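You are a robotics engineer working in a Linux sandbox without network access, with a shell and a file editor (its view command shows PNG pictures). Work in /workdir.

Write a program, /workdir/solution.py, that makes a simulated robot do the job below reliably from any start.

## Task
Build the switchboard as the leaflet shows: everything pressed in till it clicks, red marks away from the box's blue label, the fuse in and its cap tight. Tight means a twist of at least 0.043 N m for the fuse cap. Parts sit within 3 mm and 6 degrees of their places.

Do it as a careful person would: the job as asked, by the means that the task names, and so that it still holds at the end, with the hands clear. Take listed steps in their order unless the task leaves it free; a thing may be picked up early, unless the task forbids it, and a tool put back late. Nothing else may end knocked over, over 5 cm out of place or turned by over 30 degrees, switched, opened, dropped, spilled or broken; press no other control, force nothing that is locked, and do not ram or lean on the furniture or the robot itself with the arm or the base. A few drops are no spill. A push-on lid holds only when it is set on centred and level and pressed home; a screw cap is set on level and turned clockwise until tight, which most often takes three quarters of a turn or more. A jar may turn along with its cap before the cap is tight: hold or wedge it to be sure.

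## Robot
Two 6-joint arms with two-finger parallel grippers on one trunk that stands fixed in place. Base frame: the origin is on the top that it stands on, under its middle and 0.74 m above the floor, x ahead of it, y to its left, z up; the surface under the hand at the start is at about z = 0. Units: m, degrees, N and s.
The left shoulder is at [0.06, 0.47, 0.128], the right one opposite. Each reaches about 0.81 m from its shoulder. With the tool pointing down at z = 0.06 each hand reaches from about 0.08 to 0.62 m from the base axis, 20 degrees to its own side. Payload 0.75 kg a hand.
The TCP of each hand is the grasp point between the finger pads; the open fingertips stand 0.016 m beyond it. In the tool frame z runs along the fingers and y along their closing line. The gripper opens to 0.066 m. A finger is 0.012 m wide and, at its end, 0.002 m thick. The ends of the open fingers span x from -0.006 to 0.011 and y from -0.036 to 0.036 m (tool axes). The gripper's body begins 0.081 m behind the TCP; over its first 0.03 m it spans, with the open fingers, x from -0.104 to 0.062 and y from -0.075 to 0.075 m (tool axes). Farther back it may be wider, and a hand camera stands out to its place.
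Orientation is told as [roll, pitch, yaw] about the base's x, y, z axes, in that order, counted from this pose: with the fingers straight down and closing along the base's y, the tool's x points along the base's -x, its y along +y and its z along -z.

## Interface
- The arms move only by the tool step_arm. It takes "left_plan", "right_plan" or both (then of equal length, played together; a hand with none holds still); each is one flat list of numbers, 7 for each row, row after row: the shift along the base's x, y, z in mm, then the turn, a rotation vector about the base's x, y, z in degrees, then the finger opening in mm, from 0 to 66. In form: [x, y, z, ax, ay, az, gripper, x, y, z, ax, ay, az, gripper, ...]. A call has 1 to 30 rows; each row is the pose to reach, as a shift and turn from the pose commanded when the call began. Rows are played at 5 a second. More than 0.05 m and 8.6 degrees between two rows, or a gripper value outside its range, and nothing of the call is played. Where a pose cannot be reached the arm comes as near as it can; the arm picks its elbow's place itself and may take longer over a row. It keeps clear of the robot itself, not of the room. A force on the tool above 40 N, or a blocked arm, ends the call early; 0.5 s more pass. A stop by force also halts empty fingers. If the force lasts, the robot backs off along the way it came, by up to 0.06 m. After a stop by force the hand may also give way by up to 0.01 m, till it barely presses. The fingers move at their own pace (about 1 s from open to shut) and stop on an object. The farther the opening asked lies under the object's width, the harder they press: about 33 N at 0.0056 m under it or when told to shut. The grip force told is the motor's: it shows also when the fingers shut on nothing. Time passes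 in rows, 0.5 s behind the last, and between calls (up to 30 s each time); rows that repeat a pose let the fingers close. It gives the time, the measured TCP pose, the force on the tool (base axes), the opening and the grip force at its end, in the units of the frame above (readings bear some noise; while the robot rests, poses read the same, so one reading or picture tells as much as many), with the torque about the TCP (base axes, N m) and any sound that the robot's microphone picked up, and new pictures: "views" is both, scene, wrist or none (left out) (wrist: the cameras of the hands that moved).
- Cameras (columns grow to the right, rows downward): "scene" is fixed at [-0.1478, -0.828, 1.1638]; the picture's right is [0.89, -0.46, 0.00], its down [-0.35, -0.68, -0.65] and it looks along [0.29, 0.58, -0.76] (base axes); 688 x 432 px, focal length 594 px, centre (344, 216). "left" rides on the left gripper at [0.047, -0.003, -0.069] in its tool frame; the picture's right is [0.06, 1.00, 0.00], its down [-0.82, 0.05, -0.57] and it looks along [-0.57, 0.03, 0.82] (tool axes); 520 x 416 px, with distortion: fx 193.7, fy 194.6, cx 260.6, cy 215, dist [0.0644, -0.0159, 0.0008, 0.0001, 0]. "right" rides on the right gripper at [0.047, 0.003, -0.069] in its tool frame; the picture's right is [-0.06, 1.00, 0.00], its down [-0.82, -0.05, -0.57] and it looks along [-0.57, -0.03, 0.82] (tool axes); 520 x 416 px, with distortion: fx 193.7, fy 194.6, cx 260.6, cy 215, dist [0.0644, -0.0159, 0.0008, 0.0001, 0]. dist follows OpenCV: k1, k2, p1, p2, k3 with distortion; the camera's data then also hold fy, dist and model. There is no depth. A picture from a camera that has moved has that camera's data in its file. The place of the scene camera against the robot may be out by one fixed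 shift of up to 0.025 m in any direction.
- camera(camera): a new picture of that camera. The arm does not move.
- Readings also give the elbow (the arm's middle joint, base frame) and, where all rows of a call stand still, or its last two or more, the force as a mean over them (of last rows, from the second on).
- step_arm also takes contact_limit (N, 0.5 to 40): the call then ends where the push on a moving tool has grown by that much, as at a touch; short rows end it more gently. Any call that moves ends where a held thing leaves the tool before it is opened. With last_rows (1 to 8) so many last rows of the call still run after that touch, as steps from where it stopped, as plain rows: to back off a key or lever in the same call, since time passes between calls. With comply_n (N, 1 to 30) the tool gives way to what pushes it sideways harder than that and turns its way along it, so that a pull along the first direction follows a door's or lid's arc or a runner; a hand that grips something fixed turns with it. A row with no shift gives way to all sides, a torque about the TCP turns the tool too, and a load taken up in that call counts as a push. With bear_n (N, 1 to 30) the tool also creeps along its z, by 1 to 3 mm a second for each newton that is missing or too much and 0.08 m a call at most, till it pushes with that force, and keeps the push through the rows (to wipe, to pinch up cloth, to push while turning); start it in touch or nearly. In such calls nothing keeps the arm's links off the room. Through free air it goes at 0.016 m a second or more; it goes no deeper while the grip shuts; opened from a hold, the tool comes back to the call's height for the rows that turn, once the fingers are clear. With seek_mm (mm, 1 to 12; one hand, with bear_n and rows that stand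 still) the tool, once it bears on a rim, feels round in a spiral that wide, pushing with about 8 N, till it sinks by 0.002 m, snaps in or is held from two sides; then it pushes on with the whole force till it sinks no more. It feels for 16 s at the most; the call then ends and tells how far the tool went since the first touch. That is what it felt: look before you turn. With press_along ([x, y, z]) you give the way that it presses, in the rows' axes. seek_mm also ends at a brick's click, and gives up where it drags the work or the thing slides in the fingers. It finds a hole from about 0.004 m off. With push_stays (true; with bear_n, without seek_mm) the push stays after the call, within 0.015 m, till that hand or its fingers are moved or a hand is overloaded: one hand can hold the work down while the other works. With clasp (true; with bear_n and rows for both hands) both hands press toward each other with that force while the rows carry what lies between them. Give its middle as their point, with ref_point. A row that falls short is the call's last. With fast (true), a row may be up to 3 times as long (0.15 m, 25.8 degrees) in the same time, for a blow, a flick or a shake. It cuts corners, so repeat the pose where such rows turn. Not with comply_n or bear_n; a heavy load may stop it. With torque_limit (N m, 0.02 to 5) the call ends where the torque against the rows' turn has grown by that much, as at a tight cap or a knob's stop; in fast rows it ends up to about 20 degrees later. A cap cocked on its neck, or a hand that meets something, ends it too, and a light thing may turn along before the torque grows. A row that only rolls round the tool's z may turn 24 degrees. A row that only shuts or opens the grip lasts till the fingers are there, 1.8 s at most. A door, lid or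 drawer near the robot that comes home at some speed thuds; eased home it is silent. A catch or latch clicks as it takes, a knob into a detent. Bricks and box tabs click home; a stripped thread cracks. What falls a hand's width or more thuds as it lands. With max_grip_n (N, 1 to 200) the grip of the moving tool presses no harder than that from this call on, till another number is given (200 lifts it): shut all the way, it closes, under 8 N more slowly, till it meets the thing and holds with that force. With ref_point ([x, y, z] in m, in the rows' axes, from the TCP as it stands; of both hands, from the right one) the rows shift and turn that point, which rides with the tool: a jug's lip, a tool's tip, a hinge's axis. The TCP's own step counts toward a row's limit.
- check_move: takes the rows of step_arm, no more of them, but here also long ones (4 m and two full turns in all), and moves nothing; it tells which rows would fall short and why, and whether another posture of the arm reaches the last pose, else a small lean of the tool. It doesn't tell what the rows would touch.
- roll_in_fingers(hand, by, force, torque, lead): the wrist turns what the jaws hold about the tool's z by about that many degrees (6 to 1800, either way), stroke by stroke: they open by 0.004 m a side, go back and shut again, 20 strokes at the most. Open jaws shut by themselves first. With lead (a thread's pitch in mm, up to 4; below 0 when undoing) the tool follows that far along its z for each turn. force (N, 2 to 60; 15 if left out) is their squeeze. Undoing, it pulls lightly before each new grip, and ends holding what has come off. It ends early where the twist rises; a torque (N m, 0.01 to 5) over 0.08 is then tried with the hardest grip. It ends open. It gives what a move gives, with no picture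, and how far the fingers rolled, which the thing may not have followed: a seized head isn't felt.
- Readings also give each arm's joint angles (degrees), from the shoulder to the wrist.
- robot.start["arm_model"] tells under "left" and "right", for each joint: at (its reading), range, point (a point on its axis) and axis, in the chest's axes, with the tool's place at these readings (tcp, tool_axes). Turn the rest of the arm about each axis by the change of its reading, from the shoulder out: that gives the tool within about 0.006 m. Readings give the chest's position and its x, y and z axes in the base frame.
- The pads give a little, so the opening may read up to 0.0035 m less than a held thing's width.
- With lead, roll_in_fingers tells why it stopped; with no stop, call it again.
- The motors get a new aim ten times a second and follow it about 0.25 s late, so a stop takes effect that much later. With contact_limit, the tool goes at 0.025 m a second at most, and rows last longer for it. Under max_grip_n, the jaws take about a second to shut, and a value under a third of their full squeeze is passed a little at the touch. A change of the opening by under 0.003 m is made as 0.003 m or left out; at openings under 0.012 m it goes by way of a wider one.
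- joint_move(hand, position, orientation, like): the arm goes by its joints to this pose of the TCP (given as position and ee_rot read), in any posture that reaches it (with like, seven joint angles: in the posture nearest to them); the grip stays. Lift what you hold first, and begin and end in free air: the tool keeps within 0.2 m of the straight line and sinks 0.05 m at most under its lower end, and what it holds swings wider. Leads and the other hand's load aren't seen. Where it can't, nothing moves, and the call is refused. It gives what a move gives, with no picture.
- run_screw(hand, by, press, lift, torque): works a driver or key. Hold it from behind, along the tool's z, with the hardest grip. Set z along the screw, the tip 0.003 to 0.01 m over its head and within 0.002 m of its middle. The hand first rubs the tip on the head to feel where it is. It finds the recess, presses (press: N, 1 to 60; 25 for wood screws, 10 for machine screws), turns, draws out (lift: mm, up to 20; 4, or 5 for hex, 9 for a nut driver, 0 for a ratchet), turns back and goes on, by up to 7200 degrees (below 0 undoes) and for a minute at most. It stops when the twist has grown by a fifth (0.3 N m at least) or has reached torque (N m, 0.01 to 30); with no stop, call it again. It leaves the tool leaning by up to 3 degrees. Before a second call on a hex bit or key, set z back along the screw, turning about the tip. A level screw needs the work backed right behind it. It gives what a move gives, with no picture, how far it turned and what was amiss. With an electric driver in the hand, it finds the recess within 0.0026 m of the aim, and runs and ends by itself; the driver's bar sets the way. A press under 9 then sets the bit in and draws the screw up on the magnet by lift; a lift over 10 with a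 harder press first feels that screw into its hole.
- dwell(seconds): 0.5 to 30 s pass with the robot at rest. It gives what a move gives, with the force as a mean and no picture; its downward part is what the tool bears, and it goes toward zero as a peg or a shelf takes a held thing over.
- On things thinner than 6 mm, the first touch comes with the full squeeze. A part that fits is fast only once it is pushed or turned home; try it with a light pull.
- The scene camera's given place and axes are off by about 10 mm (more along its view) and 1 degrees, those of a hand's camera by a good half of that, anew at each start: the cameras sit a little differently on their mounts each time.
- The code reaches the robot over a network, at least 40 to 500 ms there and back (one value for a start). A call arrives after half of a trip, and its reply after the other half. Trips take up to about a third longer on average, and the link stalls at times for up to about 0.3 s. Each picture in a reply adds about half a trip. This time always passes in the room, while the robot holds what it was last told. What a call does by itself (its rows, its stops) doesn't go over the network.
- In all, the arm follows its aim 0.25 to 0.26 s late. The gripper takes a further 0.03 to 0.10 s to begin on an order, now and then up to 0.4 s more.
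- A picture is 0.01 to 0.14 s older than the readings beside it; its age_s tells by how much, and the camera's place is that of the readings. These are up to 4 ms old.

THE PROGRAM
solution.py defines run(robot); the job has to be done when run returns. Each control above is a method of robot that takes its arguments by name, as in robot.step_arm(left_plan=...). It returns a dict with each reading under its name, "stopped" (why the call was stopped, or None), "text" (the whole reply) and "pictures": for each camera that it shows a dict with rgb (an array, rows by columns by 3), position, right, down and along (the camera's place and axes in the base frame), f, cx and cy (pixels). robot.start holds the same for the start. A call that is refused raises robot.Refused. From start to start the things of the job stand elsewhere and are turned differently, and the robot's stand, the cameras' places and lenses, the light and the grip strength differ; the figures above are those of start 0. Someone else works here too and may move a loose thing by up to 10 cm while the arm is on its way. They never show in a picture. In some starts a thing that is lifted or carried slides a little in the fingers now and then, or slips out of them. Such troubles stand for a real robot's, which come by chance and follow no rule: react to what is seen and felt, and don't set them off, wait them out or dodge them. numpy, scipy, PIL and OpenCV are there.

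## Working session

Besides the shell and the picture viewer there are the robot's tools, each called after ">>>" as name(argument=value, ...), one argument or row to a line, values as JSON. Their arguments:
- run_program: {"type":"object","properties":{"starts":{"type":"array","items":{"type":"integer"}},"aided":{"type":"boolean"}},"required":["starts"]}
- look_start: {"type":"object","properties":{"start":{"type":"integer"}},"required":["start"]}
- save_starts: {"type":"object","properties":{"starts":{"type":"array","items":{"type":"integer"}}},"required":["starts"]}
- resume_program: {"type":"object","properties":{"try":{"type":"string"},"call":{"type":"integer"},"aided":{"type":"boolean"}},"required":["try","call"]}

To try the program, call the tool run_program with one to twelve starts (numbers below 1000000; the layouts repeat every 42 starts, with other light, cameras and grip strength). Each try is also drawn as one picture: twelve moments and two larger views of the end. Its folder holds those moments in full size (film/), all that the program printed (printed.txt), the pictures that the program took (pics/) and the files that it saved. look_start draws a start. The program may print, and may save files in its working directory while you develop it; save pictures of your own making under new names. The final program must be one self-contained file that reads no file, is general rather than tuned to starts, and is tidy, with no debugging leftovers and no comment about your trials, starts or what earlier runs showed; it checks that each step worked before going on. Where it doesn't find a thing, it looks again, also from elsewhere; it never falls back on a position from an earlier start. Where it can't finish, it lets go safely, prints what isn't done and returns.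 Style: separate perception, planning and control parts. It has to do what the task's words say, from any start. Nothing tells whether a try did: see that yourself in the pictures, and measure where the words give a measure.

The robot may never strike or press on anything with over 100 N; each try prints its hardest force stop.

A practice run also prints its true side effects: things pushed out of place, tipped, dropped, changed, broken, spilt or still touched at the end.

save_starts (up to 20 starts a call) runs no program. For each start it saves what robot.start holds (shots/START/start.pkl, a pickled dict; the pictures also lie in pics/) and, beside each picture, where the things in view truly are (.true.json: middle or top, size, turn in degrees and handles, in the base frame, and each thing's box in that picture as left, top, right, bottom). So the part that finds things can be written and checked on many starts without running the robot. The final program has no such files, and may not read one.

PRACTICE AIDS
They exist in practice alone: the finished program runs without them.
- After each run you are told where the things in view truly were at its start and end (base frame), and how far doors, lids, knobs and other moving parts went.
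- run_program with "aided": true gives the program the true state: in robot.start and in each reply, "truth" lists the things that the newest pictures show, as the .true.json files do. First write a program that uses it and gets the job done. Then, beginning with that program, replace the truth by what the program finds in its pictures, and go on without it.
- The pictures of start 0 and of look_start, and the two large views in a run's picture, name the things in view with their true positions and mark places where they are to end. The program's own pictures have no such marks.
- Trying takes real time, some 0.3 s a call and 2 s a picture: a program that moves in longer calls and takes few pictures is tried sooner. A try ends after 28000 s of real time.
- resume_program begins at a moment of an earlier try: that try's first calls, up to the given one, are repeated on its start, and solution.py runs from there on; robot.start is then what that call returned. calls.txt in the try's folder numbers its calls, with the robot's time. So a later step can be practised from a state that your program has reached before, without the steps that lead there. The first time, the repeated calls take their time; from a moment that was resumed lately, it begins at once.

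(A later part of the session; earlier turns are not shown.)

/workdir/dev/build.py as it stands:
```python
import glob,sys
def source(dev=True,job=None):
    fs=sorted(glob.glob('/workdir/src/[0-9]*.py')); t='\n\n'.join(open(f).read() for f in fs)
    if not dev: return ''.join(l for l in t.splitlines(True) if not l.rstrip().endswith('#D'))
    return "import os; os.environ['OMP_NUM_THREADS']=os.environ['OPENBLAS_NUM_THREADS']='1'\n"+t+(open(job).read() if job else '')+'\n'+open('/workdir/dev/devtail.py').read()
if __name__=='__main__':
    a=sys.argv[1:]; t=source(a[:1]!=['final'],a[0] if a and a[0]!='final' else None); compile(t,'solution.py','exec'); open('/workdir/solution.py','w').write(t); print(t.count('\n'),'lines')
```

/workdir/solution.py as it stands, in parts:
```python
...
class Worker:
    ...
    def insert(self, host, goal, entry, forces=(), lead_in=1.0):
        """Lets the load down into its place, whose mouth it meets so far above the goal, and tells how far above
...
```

```bash
cd /workdir; cat src/30_vision.py
```

```text
# ======================================================================================================
# Perception: single pictures
# ======================================================================================================

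TABLE_COLOUR = np.array(PAINT['table'][1], float)
# How far a pixel's class (columns) speaks for the class that is expected there (rows).
SUPPORT = np.array([[1.0, -0.5, -0.3, -0.5, -1.0, -1.0, -1.0],
                    [-1.0, 1.0, -0.6, 0.0, -0.6, -0.6, -0.6],
                    [-1.0, -0.4, 1.0, 0.8, -0.2, -0.6, -0.6],
                    [-1.0, 0.1, 0.0, 1.0, -0.6, -0.6, -0.6],
                    [-1.0, -0.2, 0.0, -0.6, 1.0, 0.3, -0.6],
                    [-1.0, -0.3, -0.3, -0.3, 0.3, 3.0, -0.6],
                    [-0.3, -0.6, -0.3, -0.6, -0.6, -0.6, 1.5]], np.float32)
# The tones that the paints of each class show on a side and on a top, and their scatter.
PAINT_TONES = {WHITE: ((0.25, 0.22, 0.08), (0.75, 0.22, 0.08), (0.25, 0.08, 0.08)),
               DARK: ((-0.95, 0.18, 0.2), (-0.5, 0.18, 0.2), (0.38, 0.1, 0.11)),
               WARM: ((-0.1, 0.42, -0.45), (0.3, 0.4, -0.35), (0.35, 0.12, 0.2)),
               RED: ((-0.3, 0.9, 0), (0, 0.9, 0), (0.4, 0.3, 0.15)), GREEN: ((-0.3, -0.45, -0.4), (0, -0.45, -0.4), (0.4, 0.2, 0.2))}


class View:
    """A hand camera's picture, with the arm's readings beside it.

    It is white-balanced on the table, whose hue is taken from this and the camera's earlier pictures (casts).
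    """

    def __init__(self, picture, hand, joints, opening, casts=()):
        self.hand, self.joints, self.opening = hand, joints, opening
        self.focal = np.array([picture['f'], picture.get('fy', picture['f'])])
        self.centre = np.array([picture['cx'], picture['cy']])
        self.lens = np.array(picture.get('dist', np.zeros(5)), float)
        raw = picture['rgb'].astype(np.float32) + 1
        self.size = np.array(raw.shape[1::-1])
        small = cv2.resize(raw, None, fx=0.25, fy=0.25, interpolation=cv2.INTER_AREA).reshape(-1, 3)
        hues, lit = small / small[:, 1:2], small[:, 1] > 38
        greenness = np.where(lit & (hues[:, 0] < 1) & (hues[:, 2] > 0.7), -np.log(hues[:, 0] * hues[:, 2]) / 2, -1)
        self.cast = np.median(hues[greenness > np.percentile(greenness, 93) - 0.05], 0)
        cast = np.median([self.cast, *casts], 0)
        table = lit & (np.abs(hues - cast).max(1) < 0.05)
        level = np.median(small[table, 1]) if table.mean() > 0.02 else 85
        self.image = raw * (TABLE_COLOUR / cast / level).astype(np.float32)
        self.labels = classify(self.image)
        self.hidden = np.zeros(raw.shape[:2], bool)

    def project(self, points):
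        """Pixels of points in the camera's frame."""
        x, y = np.moveaxis(points[..., :2] / np.maximum(points[..., 2:], 1e-3), -1, 0)
        r2 = np.minimum(x * x + y * y, 3.5)
        k1, k2, p1, p2 = self.lens[:4]
        gain = 1 + r2 * (k1 + r2 * k2)
        return np.stack([x * gain + 2 * p1 * x * y + p2 * (r2 + 2 * x * x),
                         y * gain + 2 * p2 * x * y + p1 * (r2 + 2 * y * y)], -1) * self.focal + self.centre

    def rays(self, pixels):
        rays = np.ones(np.shape(pixels)[:-1] + (3,))
        rays[..., :2] = (pixels - self.centre) / self.focal
        for _ in range(4):
            rays[..., :2] += (pixels - self.project(rays)) / self.focal / 1.05
        return rays

    def sample(self, pixels):
        return cv2.remap(self.image, pixels.astype(np.float32), None, cv2.INTER_LINEAR,
                         borderMode=cv2.BORDER_REPLICATE)

    def label_at(self, points, labels=None):
        """The class that shows where these points of the camera's frame lie; -1 where the picture doesn't tell."""
        pixels = np.rint(self.project(points)).astype(int)
        inside = (points[..., 2] > 10) & ((pixels > 2) & (pixels < self.size - 3)).all(-1)
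        column, row = np.moveaxis(pixels * inside[..., None], -1, 0)
        return np.where(inside & ~self.hidden[row, column], (self.labels if labels is None else labels)[row, column], -1)

    def hide_fingers(self, mount):
        mask = np.zeros(self.hidden.shape, np.uint8)
        edge = np.array([TIP_FRONT + EDGE_FRONT * back for back in (42, 30, 15, 0)]
                        + [TIP_REAR + EDGE_REAR * back for back in (0, 25, 50, 65)]) + self.opening / 2 * Y
        for side in both(1):
            pixels = self.project(apply(inverse(mount), edge * (1, side, 1)))
            out, bottom = self.centre[0] + side * self.size[0], 2 * self.size[1]
            outline = [(out, pixels[0, 1] - 12), pixels[0] - (0, 6), *pixels[1:], (pixels[-1, 0], bottom), (out, bottom)]
            cv2.fillPoly(mask, [np.rint(outline).astype(np.int32)], 1)
        self.hidden = cv2.dilate(mask, np.ones((7, 7) if self.opening > 10 else (3, 3), np.uint8)) > 0


def tones(image):
    """How much lighter, rosier and bluer than the table each pixel is."""
    red, green, blue = np.log(cv2.GaussianBlur(image, (0, 0), 0.7) / TABLE_COLOUR.astype(np.float32)).transpose(2, 0, 1)
    return (red + green + blue) / 3, red - green, blue - green


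def classify(image):
    light, rosy, bluish = tones(image)
    labels = np.full(light.shape, TABLE, np.int8)
    labels[(rosy > 0.11) & (light > -0.2)] = WHITE
    labels[light > 0.42] = WHITE
    labels[(rosy > 0.08) & (bluish > 0.14) & (light < 0.35)] = SLATE
    labels[(light < -0.7) | ((light < -0.33) & (rosy > 0.11))] = DARK
    labels[(rosy > 0.15) & (bluish < -0.2) & (light > -0.8)] = WARM
    labels[(rosy > 0.62) & (bluish > -0.25) & (light > -0.8)] = RED
    labels[(rosy < -0.25) & (bluish < -0.2) & (light > -0.8)] = GREEN
    return labels


def render(scene, rays):
    """What the rays meet of the (shape, pose in the camera's frame) pairs: depth, item, class and normal."""
    depth, item = np.full(len(rays), np.inf), np.full(len(rays), -1)
    label, colour, normal = np.full(len(rays), TABLE), np.tile(TABLE_COLOUR, (len(rays), 1)), np.zeros((len(rays), 3))
    directions = unit(rays)
    for index, (shape, pose) in enumerate(scene):
        middle = apply(pose, shape.middle)
        near = np.flatnonzero(middle @ middle - (directions @ middle) ** 2 < shape.radius ** 2)
        if len(near):
            far, solid, facing = shape.cast(inverse(pose)[:3, 3], rays[near] @ pose[:3, :3])
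            front = far < depth[near]
            hit = near[front]
            depth[hit], item[hit], normal[hit] = far[front], index, facing[front] @ pose[:3, :3].T
            label[hit], colour[hit] = shape.classes[solid[front]], shape.colours[solid[front]]
    return depth, item, label, colour, normal


def edge_normals(view, points, steps):
    """Pixels of edge points, the edges' normals there, and the steps' lengths in pixels."""
    pixels = view.project(points)
    along = (view.project(points + 0.05 * steps) - pixels) / 0.05
    return pixels, unit(along)[:, ::-1] * (-1, 1), norm(along)


def visible_edges(view, shape, pose, others, up):
    """The edge points that should show, and the change of colour expected across each."""
    toward = inverse(pose)[:3, 3] - shape.points
    index = np.flatnonzero(((shape.sides * toward[:, None]).sum(-1) > 0).any(1))
    index = index[view.label_at(apply(pose, shape.points[index])) >= 0]
    points = apply(pose, shape.points[index])
    normals = edge_normals(view, points, shape.steps[index] @ pose[:3, :3].T)[1]
    across = np.c_[normals / view.focal, np.zeros(len(index))]
    rays = np.concatenate([points / points[:, 2:] + reach * across for reach in (0.15, -0.15, 1.2, -1.2)])
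    depth, item, _, colour, facing = render([(shape, pose), *others], rays)
    painted = norm(colour[:len(index)] - colour[len(index):2 * len(index)]) > 0
    colour[item >= 0] *= 0.68 + 0.32 * (facing[item >= 0] @ up)[:, None]
    if shape.by_hue:
        colour -= colour.mean(1, keepdims=True)
    depth, colour = depth.reshape(4, -1)[:2] - points[:, 2], colour.reshape(4, -1, 3)
    contrast = colour[0] - colour[1]
    good = painted & (np.abs(depth).min(0) < 1) & (depth.min(0) > -1.5) & (norm(contrast) > 25)
    good &= norm(colour[2] - colour[3] - contrast) < 0.5 * norm(contrast)
    return index[good], contrast[good]


def edge_profiles(view, pixels, normals, contrast, reach):
    """How much of the expected change of colour is found at each offset along the normals."""
    offsets = np.arange(-reach - 1, reach + 1.01, 0.5)
    line = pixels[:, None] + offsets[:, None] * normals[:, None]
    colours = sum(view.sample(line + aside * normals[:, None, ::-1] * (1, -1)) for aside in (-1, 0, 1)) / 3
    change = np.einsum('ijk,ik->ij', colours[:, 4:] - colours[:, :-4], contrast)
    return offsets[2:-2], change / (contrast ** 2).sum(1)[:, None]


def nearest_peaks(offsets, strength, expected, spread):
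    """The offset and strength of each profile's best peak near where it is expected."""
    peak = np.zeros(strength.shape, bool)
    peak[:, 1:-1] = (strength[:, 1:-1] >= strength[:, :-2]) & (strength[:, 1:-1] > strength[:, 2:])
    worth = peak * strength * np.exp(-0.5 * ((offsets - np.reshape(expected, (-1, 1))) / spread) ** 2)
    rows, best = np.arange(len(worth)), np.clip(worth.argmax(1), 1, len(offsets) - 2)
    before, top, after = (strength[rows, best + k] for k in (-1, 0, 1))
    fine = np.clip((before - after) / np.minimum(before - 2 * top + after, -1e-6), -1, 1)
    return offsets[best] + 0.25 * fine, np.where(worth[rows, best] > 0, top, 0)


class EdgeFit:
    """A shape's pose in the camera's frame, fitted to a picture's edges from a guess and its covariance.

    score is the share of its edges that were found; information and pull are the normal equations of the
    picture alone, for a small change of the fitted pose.
    """

    def __init__(self, view, shape, guess, covariance, others, up):
        self.pose, self.score, self.length = guess, 0.0, 0.0
        self.information, self.pull = np.zeros((6, 6)), np.zeros(6)
        prior, scatter = np.linalg.inv(covariance), np.linalg.cholesky(covariance)
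        random, reach = np.random.default_rng(0), None
        for _ in range(5):
            index, contrast = visible_edges(view, shape, self.pose, others, up)
            if len(index) < 8:
                self.score = self.length = 0.0
                return
            points = shape.points[index]
            pixels, normals, lengths = edge_normals(view, apply(self.pose, points),
                                                    shape.steps[index] @ self.pose[:3, :3].T)
            nudged = view.project(apply(self.pose @ twist(1e-4 * np.eye(6)), points))
            slope = ((nudged - pixels) * normals).sum(-1).T / 1e-4
            if reach is None:
                doubt = np.percentile(norm(slope @ scatter), 80)
                reach = np.clip(2.5 * doubt, 3, 36)
            offsets, strength = edge_profiles(view, pixels, normals, contrast, int(reach))
            change = np.zeros(6)
            if reach > 4:
                tries = random.normal(size=(3000, 6)) @ scatter.T * min(1, reach / 2.5 / doubt)
                tries[0] = 0
                some = random.permutation(len(index))[:200]
                smooth = cv2.GaussianBlur(np.clip(strength[some], -0.1, 0.5), (0, 0), reach / 4, sigmaY=0.01)
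                smooth[:, [0, -1]] = 0
                cell = np.clip(np.rint(2 * (slope[some] @ tries.T - offsets[0])).astype(int), 0, len(offsets) - 1)
                change = tries[np.take_along_axis(smooth, cell, 1).sum(0).argmax()]
            gone, share = untwist(inverse(guess) @ self.pose), np.minimum(lengths / 3, 1)
            for spread in (4, 3, 2, 1.5) if reach > 4 else (2, 1.5, 1, 1):
                found, height = nearest_peaks(offsets, strength, slope @ change, spread)
                weight = share * np.clip(height / 0.25, 0, 1) ** 2 / (1 + (2 * (found - slope @ change) / spread) ** 2) ** 2
                weight *= 5 / (1 + weight.sum() / 150)
                self.information = slope.T @ (slope * weight[:, None])
                change = np.linalg.solve(self.information + prior, slope.T @ (weight * found) - prior @ gone)
            miss = found - slope @ change
            self.pose, self.pull = self.pose @ twist(change), slope.T @ (weight * miss)
            self.score = np.average((height > 0.12) & (np.abs(miss) < 0.9), weights=lengths)
            self.length = lengths.sum()
            if reach <= 3 and np.percentile(np.abs(slope @ change), 90) < 0.7:
                return
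            reach = max(3, reach / 2.2)

    def turn_by(self, angle, doubt=0.7 * DEG):
        """Puts another measurement of the turn about the shape's axis in place of the edges' own."""
        self.pose = self.pose @ planar(0, 0, angle)
        self.information[5] = self.information[:, 5] = self.pull[5] = 0
        self.information[5, 5] = doubt ** -2


def mark_angle(view, pose, held):
    """How far the knob's red mark runs askew of where this pose in the camera's frame has it, or None."""
    along, across = np.arange(2.5, 10.6, 0.5), np.arange(-6, 6.1, 0.2)
    points = apply(pose, lattice(along, across, [KNOB_HEIGHT])[:, (1, 0, 2)]).reshape(len(along), len(across), 3)
    redness = cv2.blur(view.sample(view.project(points)) @ np.float32([1, -0.5, -0.5]), (5, 1))
    redness -= np.median(redness)
    peaks = redness.max(1)
    weights = np.maximum(redness - 0.35 * peaks[:, None], 1e-6)
    in_sight = held | (view.label_at(points[:, np.abs(across) < 1.5]) >= 0).all(1)
    rows = in_sight & (peaks > max(0.7 * peaks.max(), 20))
    if rows.sum() > 9 and unit(points[0, 0]) @ pose[:3, 2] < -0.3:
        return -np.arctan(np.polyfit(along[rows], (weights @ across / weights.sum(1))[rows], 1)[0])


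def neck_is_plugged(view, holder):
    """Whether a fuse stands in the holder at this pose in the camera's frame: light, with the dark neck round its near side."""
    sides = turn((heading(inverse(holder)[:3, 3]) + np.linspace(-110, 110, 12) * DEG)[:, None] * Z) @ X
    points = apply(holder, sides[:, None] * np.array([0, 1, 3.5, 4, 4.5, 5, 5.5])[:, None] + NECK_TOP * Z)
    light = view.sample(view.project(points)).mean(-1)
    note('  plugged?', light[:, :2].mean() / light[:, 2:].min(1).max(), np.arcsin(unit(inverse(holder)[:3, 3] - NECK_TOP * Z)[2]) / DEG)  #D
    return (view.label_at(points) >= 0).all() and light[:, :2].mean() > 1.4 * light[:, 2:].min(1).max()


def find_mount(views):
    """The camera's true pose on its hand, from the fingers' outline at several openings, as (share that fits, pose)."""
    nominal, edges = CAMERA_MOUNT[views[0].hand], []
    for first, last, count in ((TIP_FRONT + 32 * EDGE_FRONT, TIP_FRONT, 24), (TIP_FRONT, TIP_REAR, 6),
                               (TIP_REAR, TIP_REAR + 45 * EDGE_REAR, 30)):
        edges += [(first + (last - first) * k / (count + 3), unit(last - first)) for k in range(2, count + 2)]
    points, steps = np.swapaxes(edges, 0, 1)
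    steps = np.concatenate([steps, steps * (-1, 1, -1)])
    points = [np.concatenate([(points + view.opening / 2 * Y) * (1, side, 1) for side in (1, -1)]) for view in views]

    def mounted(error):
        return shift(error[..., :3]) @ nominal @ twist(error * (0, 0, 0, DEG, DEG, DEG))

    def outline(error):
        back = inverse(mounted(error))
        return [edge_normals(view, apply(back, p), steps @ back[:3, :3].T)[:2] for view, p in zip(views, points)]

    def refined(error):
        for reach in (4, 3, 2, 1.5):
            marks = []
            for view, (pixels, normals) in zip(views, outline(error)):
                found, height = nearest_peaks(*edge_profiles(view, pixels, normals, np.full((len(pixels), 3), 50.0), 8), 0, reach)
                marks.append((pixels + found[:, None] * normals, normals, np.clip(height / 0.3, 0, 1)))

            def misses(trial):
                return np.concatenate([((pixels - mark) * normals).sum(1) * weight
                                       for (pixels, _), (mark, normals, weight) in zip(outline(trial), marks)]
                                      + [trial / (10, 10, 10, 1.2, 1.2, 1.2)])
            result = least_squares(misses, error, loss='cauchy', f_scale=0.15 * reach, max_nfev=12)
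            error = result.x
        sharp = np.concatenate([weight for _, _, weight in marks]) > 0.5
        return np.mean(sharp & (np.abs(result.fun[:-6]) < 0.6)), mounted(error)

    tries = np.pad(lattice(*[np.arange(-20, 21, 2)] * 3), ((0, 0), (0, 3)))
    worth, fits = np.zeros(len(tries)), []
    for view, p, (_, normals) in zip(views, points, outline(np.zeros(6))):
        light = np.minimum(np.log(cv2.GaussianBlur(view.image.mean(2), (0, 0), 2.5)), np.log(90))
        pixels = view.project(apply(inverse(mounted(tries)), p[::2]))
        outer, inner = (cv2.remap(light, (pixels + s * normals[::2]).astype(np.float32), None, cv2.INTER_LINEAR,
                                  borderMode=cv2.BORDER_REPLICATE) for s in (4, -4))
        worth += (outer - inner).sum(1)
    for _ in range(8):
        start = tries[worth.argmax()]
        fits.append(refined(start))
        note('   mount try', start[:3], worth.max(), fits[-1][0]) if VERBOSE else 0  #D
        worth[norm(tries - start) < 4.5] = -np.inf
    return max(fits, key=lambda fit: fit[0])


def match_template(view, labels, camera, shape, rest, seed, span):
    """The pose near a seed, resting so on the table, that explains the most pixels, and the area it explains."""
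    corners = apply(rest, shape.corners)
    height, radius = corners[:, 2].max() * 0.85, norm(corners[:, :2]).max()
    cell = max(1.2, radius / 22)
    slant = norm(seed[:2] - camera[:2, 3]) / max(camera[2, 3] - height, 20)
    inner = int((radius + height * min(slant, 1.5)) / cell) + 1
    outer = inner + int(span / cell) + 1
    steps = np.arange(-outer, outer + 1) * cell
    ground = lattice(steps + seed[0], steps + seed[1], [height]).reshape(len(steps), len(steps), 3)
    seen = view.label_at(apply(inverse(camera), ground), labels)
    evidence = {c: np.where(seen < 0, np.float32(-0.1), SUPPORT[c, seen]) for c in set(shape.classes)}
    core = slice(outer - inner, outer + inner + 1)
    rays = ground[core, core].reshape(-1, 3) - camera[:3, 3]
    near = np.flatnonzero(norm(np.cross(unit(rays), np.r_[seed[:2], height / 2] - camera[:3, 3])) < shape.radius + 4)
    turns = shape.turns if rest[2, 2] > 0.99 else 1
    best = (-np.inf, None)
    for yaw in np.arange(0, 2 * np.pi / turns, min(15 * DEG, 7 / radius)):
        pose = planar(seed[0], seed[1], yaw) @ rest
        depth, solid, _ = shape.cast(apply(inverse(pose), camera[:3, 3]), rays[near] @ pose[:3, :3])
        template = np.full(len(rays), -1)
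        template[near] = np.where(np.isfinite(depth), shape.classes[solid], -1)
        template = template.reshape(2 * inner + 1, -1)
        worth = sum(cv2.matchTemplate(e, (template == c).astype(np.float32), cv2.TM_CCORR) for c, e in evidence.items())
        if worth.max() * cell ** 2 > best[0]:
            offset = (np.array(np.unravel_index(worth.argmax(), worth.shape)) - (outer - inner)) * cell
            best = worth.max() * cell ** 2, shift(np.r_[offset, 0]) @ pose
    return best


class Backdrop:
    """A picture held against the known things: how far each pixel speaks for a paint in front of them instead."""

    def __init__(self, view, camera, scene, over_table):
        self.view, self.eye, self.back = view, camera[:3, 3], inverse(camera)
        rays = view.rays(np.indices(view.labels.shape).reshape(2, -1)[::-1].T)
        self.depth, _, _, colour, normal = render(scene, rays)
        ground = apply(camera, rays * self.eye[2] / np.maximum(-rays @ camera[2, :3], 0.05)[:, None])
        free = ~view.hidden.ravel() & (np.isfinite(self.depth) | over_table(ground))
        surface = 2 * colour.sum(1) + (normal @ camera[2, :3] > 0.7)
        seen, odd = np.reshape(tones(view.image), (3, -1)).T, np.zeros(len(free))

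        def oddness(misses):
            return np.minimum(0.5 * (misses ** 2).sum(1), 3)
        for number in np.unique(surface[free]):
            misses = seen[free & (surface == number)] - np.median(seen[free & (surface == number)], 0)
            odd[free & (surface == number)] = oddness(misses / (1.5 * np.median(np.abs(misses), 0) + (0.08, 0.04, 0.04)))
        weight = free * np.where(ndimage.morphological_gradient(surface.reshape(view.labels.shape), 3).ravel(), 0.3, 1)
        self.gain = np.zeros((GREEN + 1, 2, len(free)), np.float32)
        for paint, (*means, scatter) in PAINT_TONES.items():
            self.gain[paint] = [weight * (odd - oddness((seen - mean) / scatter)) for mean in means]

    def evidence(self, points, classes, on_top):
        """How far the picture speaks for paints of these classes at these points."""
        points = apply(self.back, points)
        pixels = np.rint(self.view.project(points)).astype(int)
        inside = ((pixels >= 0) & (pixels < self.view.size)).all(-1)
        cells = (pixels[..., 1] * self.view.size[0] + pixels[..., 0]) * inside
        return self.gain[classes, on_top, cells] * (inside & (points[..., 2] < self.depth[cells] + 2))


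def fit_to_backdrops(backdrops, shape, places, gaps, random):
    """The poses, however tilted and near one of these places, that the pictures agree on best, and their worths."""
    points, normals, classes = shape.surface(random)

    def agreed(each):
        return (np.sum(each, 0) - np.max(each, 0) / 2) / (len(each) - 0.5)

    def worth(poses, count):
        placed, outward = apply(poses, points[:count]), normals[:count] @ np.swapaxes(poses[:, :3, :3], 1, 2)
        on_top = (outward[..., 2] > 0.6).astype(int)
        seen = [(backdrop.evidence(placed, classes[:count], on_top) * (outward * unit(backdrop.eye - placed)).sum(-1).clip(0)).mean(1)
                for backdrop in backdrops]
        room = gaps(placed - 2 * outward)
        sunk, afloat = np.clip(-room, 0, 2).mean(1), np.maximum(room.min(1) - 100 / count - 3, 0)
        return 4 * agreed(seen) - min(count / 40, 4) * sunk - afloat / 20

    def worths(poses, count):
        return np.concatenate([worth(some, count) for some in np.array_split(poses.reshape(-1, 4, 4), poses.size * count // 10 ** 6 + 1)])

    anchors = random.integers(len(points), size=len(places))
    best = np.argsort(-agreed([backdrop.evidence(places, classes[anchors], 1) for backdrop in backdrops]))[:400]
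    best = np.repeat(best, 40)
    anchors = np.array([random.choice(np.flatnonzero(classes == paint), 40) for paint in classes[anchors[best[::40]]]]).ravel()
    tilts = random.normal(size=(len(best), 3)) * random.uniform(0, 0.6 if shape.radius < 50 else 0.3, (len(best), 1))
    turns = turn(tilts) @ turn(random.uniform(0, 2 * np.pi, (len(best), 1)) * Z) @ random.choice(shape.rests, len(best))[:, :3, :3]
    poses, centred = rigid(turns, places[best]) @ shift(-points[anchors]), shift(shape.middle)
    scores = worths(poses, 50)
    for keep, step, count in [(200, 6, 50)] * 2 + [(60, 4, 100)] * 3 + [(24, 2.5, 250)] * 4 + [(16, 1.2, 400)] * 4:
        poses = poses[np.argsort(-scores)[:keep]]
        moves = random.normal(size=(keep, 30, 6)) * random.uniform(0.2, 1, (keep, 30, 1)) * step
        moves[..., 3:] *= 1.5 / shape.radius
        moves[:, 0] = 0
        tries = poses[:, None] @ centred @ twist(moves) @ inverse(centred)
        scores = worths(tries, count).reshape(keep, -1)
        poses, scores = tries[np.arange(keep), scores.argmax(1)], scores.max(1)
    return poses, scores


def window(view, shape, pose, margin):
    """The pixels round a shape, thinned out where there are many, and the size of their grid."""
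    corners = apply(pose, shape.corners)
    if corners[:, 2].max() < 15:
        return np.zeros((0, 2), int), (0, 0), 1
    pixels = view.project(corners[corners[:, 2] >= 15])
    low = np.maximum(pixels.min(0) - margin, 0).astype(int)
    high = np.minimum(pixels.max(0) + margin + 1, view.size).astype(int)
    step = 1 + int(np.sqrt(np.prod(np.maximum(high - low, 0))) / 90)
    columns, rows = (np.arange(a, b, step) for a, b in zip(low, high))
    return lattice(rows, columns)[:, ::-1].astype(int), (len(rows), len(columns)), step


class Likeness:
    """How well the pixels' classes bear out a shape at a pose, among other shapes.

    shown: the share of it that is in view; inside: the share of that which has the right class; bare: the
    share that shows the table instead; around: the share of its surround that shows the table or the others.
    """

    def __init__(self, view, shape, pose, others):
        self.shown = self.inside = self.bare = self.around = self.area = 0.0
        pixels, size, step = window(view, shape, pose, 6)
        if not len(pixels):
            return
        rays = view.rays(pixels)
        _, item, expected, _, _ = render([(shape, pose), *others], rays)
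        whole = render([(shape, pose)], rays)[1] == 0
        seen, free = view.labels[pixels[:, 1], pixels[:, 0]], ~view.hidden[pixels[:, 1], pixels[:, 0]]
        mine = (item == 0) & free
        ring = ndimage.binary_dilation(whole.reshape(size), iterations=max(2, 5 // step))
        ring = (ring & ~ndimage.binary_dilation(whole.reshape(size))).ravel() & free
        if mine.any() and ring.any():
            framed = view.project(apply(pose, shape.points))
            self.shown = mine.sum() / whole.sum() * ((framed > 0) & (framed < view.size)).all(1).mean()
            self.inside, self.bare = np.mean(SUPPORT[expected[mine], seen[mine]] > 0.5), np.mean(seen[mine] == TABLE)
            self.around = np.mean((seen[ring] == TABLE) | (item[ring] > 0))
            self.area = mine.sum() * step ** 2


def variant_support(view, variants, others):
    """For each of several (shape, pose) pairs with one outline, how well its face's markings match the picture."""
    pixels, size, step = window(view, *variants[0], 4)
    rays = view.rays(pixels)
    drawn = [render([variant], rays) for variant in variants]
    solid = np.all([depth < np.inf for depth, *_ in drawn], 0)
    solid &= (drawn[0][0] < render(others, rays)[0]) & ~view.hidden[pixels[:, 1], pixels[:, 0]]
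    face = np.any([normal @ pose[:3, 2] > 0.9 for (*_, normal), (_, pose) in zip(drawn, variants)], 0)
    telling = ndimage.binary_erosion((solid & face).reshape(size))
    if telling.sum() < 20:
        return np.zeros(len(variants))

    def logs(colours, blur):
        return np.log(cv2.GaussianBlur(colours.reshape(*size, 3).astype(np.float32), (0, 0), blur) + 15)[telling]
    seen = logs(view.image[pixels[:, 1], pixels[:, 0]], 0.6)
    misses = np.array([logs(colour, 0.6 + 0.5 / step) - seen for _, _, _, colour, _ in drawn])
    plain = np.ptp(misses, axis=0).max(1)
    misses -= np.median(misses[0, plain <= np.percentile(plain, 20) + 0.02], 0).clip(-0.9, 0.9).mean()
    misses -= np.median(misses, 1, keepdims=True).clip(-0.08, 0.08)
    costs = 0.5 * misses.mean(2) ** 2 + 6 * misses.var(2)
    return -8 * step ** 2 * np.minimum(costs, 0.5).sum(1)
```

```bash
cd /workdir; cp -r src dev/src_057; cp solution.py dev/solution_dev_057.py; python - <<'E'
import sys; sys.path.insert(0,'dev')
import build
t=build.source(False)
L=t.splitlines()
print(len(L), sum(len(l)>120 for l in L), max(map(len,L)))
import ast,collections
tree=ast.parse(t)
names=collections.Counter()
for n in ast.walk(tree):
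    if isinstance(n,ast.Name) and isinstance(n.ctx,ast.Load): names[n.id]+=1
    if isinstance(n,ast.Attribute) and isinstance(n.ctx,ast.Load): names[n.attr]+=1
for n in ast.walk(tree):
    if isinstance(n,(ast.FunctionDef,ast.ClassDef)) and not names[n.name] and not n.name.startswith('__'): print('unused def',n.name)
    if isinstance(n,ast.Attribute) and isinstance(n.ctx,ast.Store) and not names[n.attr]: print('unused attr',n.attr,n.lineno)
for n in tree.body:
    if isinstance(n,ast.Assign):
        for m in ast.walk(n):
            if isinstance(m,ast.Name) and isinstance(m.ctx,ast.Store) and not names[m.id]: print('unused global',m.id)
for f in ast.walk(tree):
    if isinstance(f,ast.FunctionDef):
        st={m.id for m in ast.walk(f) if isinstance(m,ast.Name) and isinstance(m.ctx,ast.Store)}|{a.arg for a in f.args.args}
        ld={m.id for m in ast.walk(f) if isinstance(m,ast.Name) and isinstance(m.ctx,ast.Load)}
        u=st-ld-{'_','self'}
        if u: print('unused local',f.name,u)
E
python -m pyflakes --version; python -m pycodestyle --version
```

```text
2661 55 142
unused def run
unused global _
unused local align {'before', 'view'}
unused local press_home {'seen'}
python3.13: No module named pyflakes
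python3.13: No module named pycodestyle
```

```bash
cd /workdir; for f in src/*.py; do awk -v f=$(basename $f) 'length>120 && $0 !~ /#D$/ {print f":"NR": "$0}' $f; done; grep -n "\.area\b" src/*; cat dev/e
```

```text
20_parts.py:137:     return Shape([('tan', bar) for bar in bars], [(0, 0, 0), (90, 0, 0), (180, 0, 0)], turns=2, spacing=2.5, by_hue=True)
20_parts.py:149:                                       ('black', np.concatenate([cuboid(both(half), [y], (33, 33.4)) for half, y in BELL])),
20_parts.py:164: ARM_FOOT = Shape([('dark', apply(planar(0, 0, np.pi / 8), rod(108, (0, 12), sides=8))), ('dark', rod(61, (0, 85), sides=12))], [], spacing=50)
30_vision.py:18:                RED: ((-0.3, 0.9, 0), (0, 0.9, 0), (0.4, 0.3, 0.15)), GREEN: ((-0.3, -0.45, -0.4), (0, -0.45, -0.4), (0.4, 0.2, 0.2))}
30_vision.py:70:         return np.where(inside & ~self.hidden[row, column], (self.labels if labels is None else labels)[row, column], -1)
30_vision.py:79:             outline = [(out, pixels[0, 1] - 12), pixels[0] - (0, 6), *pixels[1:], (pixels[-1, 0], bottom), (out, bottom)]
30_vision.py:206:                 weight = share * np.clip(height / 0.25, 0, 1) ** 2 / (1 + (2 * (found - slope @ change) / spread) ** 2) ** 2
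30_vision.py:240:     """Whether a fuse stands in the holder at this pose in the camera's frame: light, with the dark neck round its near side."""
30_vision.py:269:                 found, height = nearest_peaks(*edge_profiles(view, pixels, normals, np.full((len(pixels), 3), 50.0), 8), 0, reach)
30_vision.py:343:             odd[free & (surface == number)] = oddness(misses / (1.5 * np.median(np.abs(misses), 0) + (0.08, 0.04, 0.04)))
30_vision.py:368:         seen = [(backdrop.evidence(placed, classes[:count], on_top) * (outward * unit(backdrop.eye - placed)).sum(-1).clip(0)).mean(1)
30_vision.py:375:         return np.concatenate([worth(some, count) for some in np.array_split(poses.reshape(-1, 4, 4), poses.size * count // 10 ** 6 + 1)])
30_vision.py:380:     anchors = np.array([random.choice(np.flatnonzero(classes == paint), 40) for paint in classes[anchors[best[::40]]]]).ravel()
30_vision.py:382:     turns = turn(tilts) @ turn(random.uniform(0, 2 * np.pi, (len(best), 1)) * Z) @ random.choice(shape.rests, len(best))[:, :3, :3]
35_world.py:35:     (NARROW, ways_round(2)), (WIDE, ways_round(4)), (['knob'], ways_round(18, 16.1)), (['fuse cap'], ways_round(1, 17.8)),
35_world.py:36:     (['box'], ways_round(2)), (['frame'], ways_round(1)), (['fuse'], ways_round(1)), (['block'], ways_round(1))) for kind in kinds}
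35_world.py:76:         support = variant_support(view, [(SHAPES[kind], seen @ way) for kind in self.kinds for way in self.ways], others)
35_world.py:103:         joints = solve_joints(hand, inverse(self._base(hand, errors)) @ poses @ inverse(twist(errors[16:]))) - errors[:6]
35_world.py:151:         self.things = [thing for thing in self.things if thing.parent not in self.things or thing.parent.kind != 'block']
35_world.py:264:         It is taken to do so only where that fits the picture clearly better, which a fuse on the table is too small to show.
35_world.py:339:                 yield middle, (depth ** 3).sum() / (camera[2, 3] - height) / view.focal.prod(), np.mean(ring <= TABLE), cut
35_world.py:343:         fallen = [*(LOOKALIKES[lost][0] if lost else ()), *(kind for thing in doubted if thing.ever_fallen for kind in thing.kinds)]
35_world.py:357:                     if worth > max(0.5 * least, 0.75 * options[0][0]) and self._adopt(view, kind, pose, doubted, kind in fallen):
35_world.py:369:                    and thing.shape.distance(apply(inverse(self.pose_of(thing)), middle)) < 0.4 * min(shape.high - shape.low)
35_world.py:387:         """A function that tells how far points near a place are from the table and the things; below zero inside them."""
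35_world.py:397:         gaps = cell * np.where(solid, 0.5 - ndimage.distance_transform_edt(solid), ndimage.distance_transform_edt(~solid) - 0.5)
35_world.py:398:         return lambda some: gaps[tuple(np.moveaxis(np.clip(np.rint((some - corner) / cell).astype(int), 0, size - 1), -1, 0))]
35_world.py:415:         edges = np.mean([[EdgeFit(view, shape, inverse(self.camera(view)) @ pose, search, self.scene(view), self.camera(view)[2, :3]).score
35_world.py:427:         thing = self.add(kind, pose, spread(0.7, 3) if kind == 'fuse' else spread(1.5, 100 / SHAPES[kind].radius), fallen=True)
35_world.py:458:             if thing.parent is None and thing is not self.box and self.box.shape.distance(apply(inverse(pose), thing.pose[:3, 3])) < 5:
35_world.py:484:             self.box = self.add('box', planar(*flat[:2, 3], heading(flat[:, 0])), spread((40, 40, 0.05), (0.03, 0.03, 15)))
40_planning.py:185:                     distance[distance < 4] = np.maximum(distance[distance < 4], thing.shape.gap(local[distance < 4]).clip(max=4))
40_planning.py:240:         useful = {0, now, *((1, 2) if now == 5 or thing.parent in HANDS else (1,) if now == 2 and len(rests) == 3 else ())}
40_planning.py:261:         level = np.abs(places[:, 2, :3] @ tools[:, :3, 1].T) < np.where(np.isfinite(grip_costs) & (group > 0)[:, None], 0.15, 0.6)
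40_planning.py:335:         return poses[(self.posture_cost(thing.parent, shift(HOVER * Z) @ poses) + 9 * self.crowding(poses, width)).argmin()]
40_planning.py:340:         poses, opening = self.world.pose_of(thing) @ shift(spot) @ pokes.poses[pokes.poses[:, 2, 2] < -0.7], pokes.widths[0]
40_planning.py:342:         cost = (angle_between(poses[:, :3, 2], -Z) / (12 * DEG)) ** 2 + self.room_cost(poses, opening - JAW_ROOM, contents)
40_planning.py:343:         costs = np.array([cost + self.posture_cost(hand, shift(HOVER * Z) @ poses) + 2 * (hand != hands[0]) for hand in hands])
40_planning.py:374:         scene = [(thing.shape, shift(-point) @ self.world.pose_of(thing)) for thing in self.world.standing() if thing not in without]
40_planning.py:396:                 corners[1:1] = [within_range(world.joints_for(hand, raised(hand, pose, height, reach))) for pose in (start, goal)]
40_planning.py:423:     """The way by which a hand at this pose leaves a part: upward, but along the fingers where they reach into a frame."""
40_planning.py:448:     for reach, height, lean, azimuths in ((200, 270, -20, (-25, 35, 95)[not outer:]), (300, 270, 0, (85, 50, 15, -20)[:3 + outer]),
40_planning.py:449:                                           (410, 250, 0, (-25, 5, 40, 75)[not outer:]), (470, 240, 20, (62, 40, 17, -5)[:3 + outer])):
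50_control.py:99:             self.band = np.clip(self.band + 0.07 * np.clip(short * ways[-1], -1.5 * DEG, 1.5 * DEG) * (0.3, 1, 1, 0, 0, 0),
55_skills.py:47:         way = np.sign(self.world.joints_for(hand, pose) - self.world.joints_for(hand, shift(Z) @ pose)) * (0, 1, 1, 0, 1, 0)
55_skills.py:67:         way = np.sign(self.world.joints_for(hand, pose) - self.world.joints_for(hand, shift(Z) @ pose)) * (0, 1, 1, 0, 1, 0)
55_skills.py:116:             if other == hand and norm(pose[:3, 3] - failed[:3, 3]) < 15 and norm(untwist(inverse(failed) @ pose)[3:]) < 12 * DEG:
55_skills.py:122:         return self.clears_body(hand, [*joint_steps(self.arms[hand].joints, descent[0]), *descent], min(width + JAW_ROOM, OPEN))
55_skills.py:182:         self.world.lose(thing if thing.parent in (None, self.world.box) else thing.parent, self.world.pose_of(thing)[:3, 3])
55_skills.py:268:         self.world.put(thing, shift((pose - carry.target)[:3, 3] * (1, 1, 0)) @ carry.target, spread((2.5, 2.5, 0.25), (0.4, 0.4, 4)))
55_skills.py:366:                 self.bear(hand, self.hand_for(host, goal @ shift(self.misfit(host, goal)[:3] * (1, 1, 0))), forces[2:], 1)
55_skills.py:429:         if hand != self.busy or norm((self.where(hand) - pose)[:, 2]) > 0.1 or norm((self.where(hand) - pose)[:, 0]) > 0.1:
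55_skills.py:489:             pose = self.world.guess_fallen(near, kind, place, self.planner.relief.over_table) if len(tried) > 1 else None
55_skills.py:497:         """Looks where something was lost, on the box, at what is unexplained, and all over the table, till found() holds."""
55_skills.py:500:         if world.last_loss is not None and search_round(world.last_loss, distances=(160, 190) if kind == 'fuse' else (240, 290)):
src/30_vision.py:417:        self.shown = self.inside = self.bare = self.around = self.area = 0.0
src/30_vision.py:433:            self.area = mine.sum() * step ** 2
#!/bin/bash
cd /workdir; python -c "import sys; sys.path.insert(0,'/workdir/dev'); from ed import *; exec(sys.stdin.read())"
```

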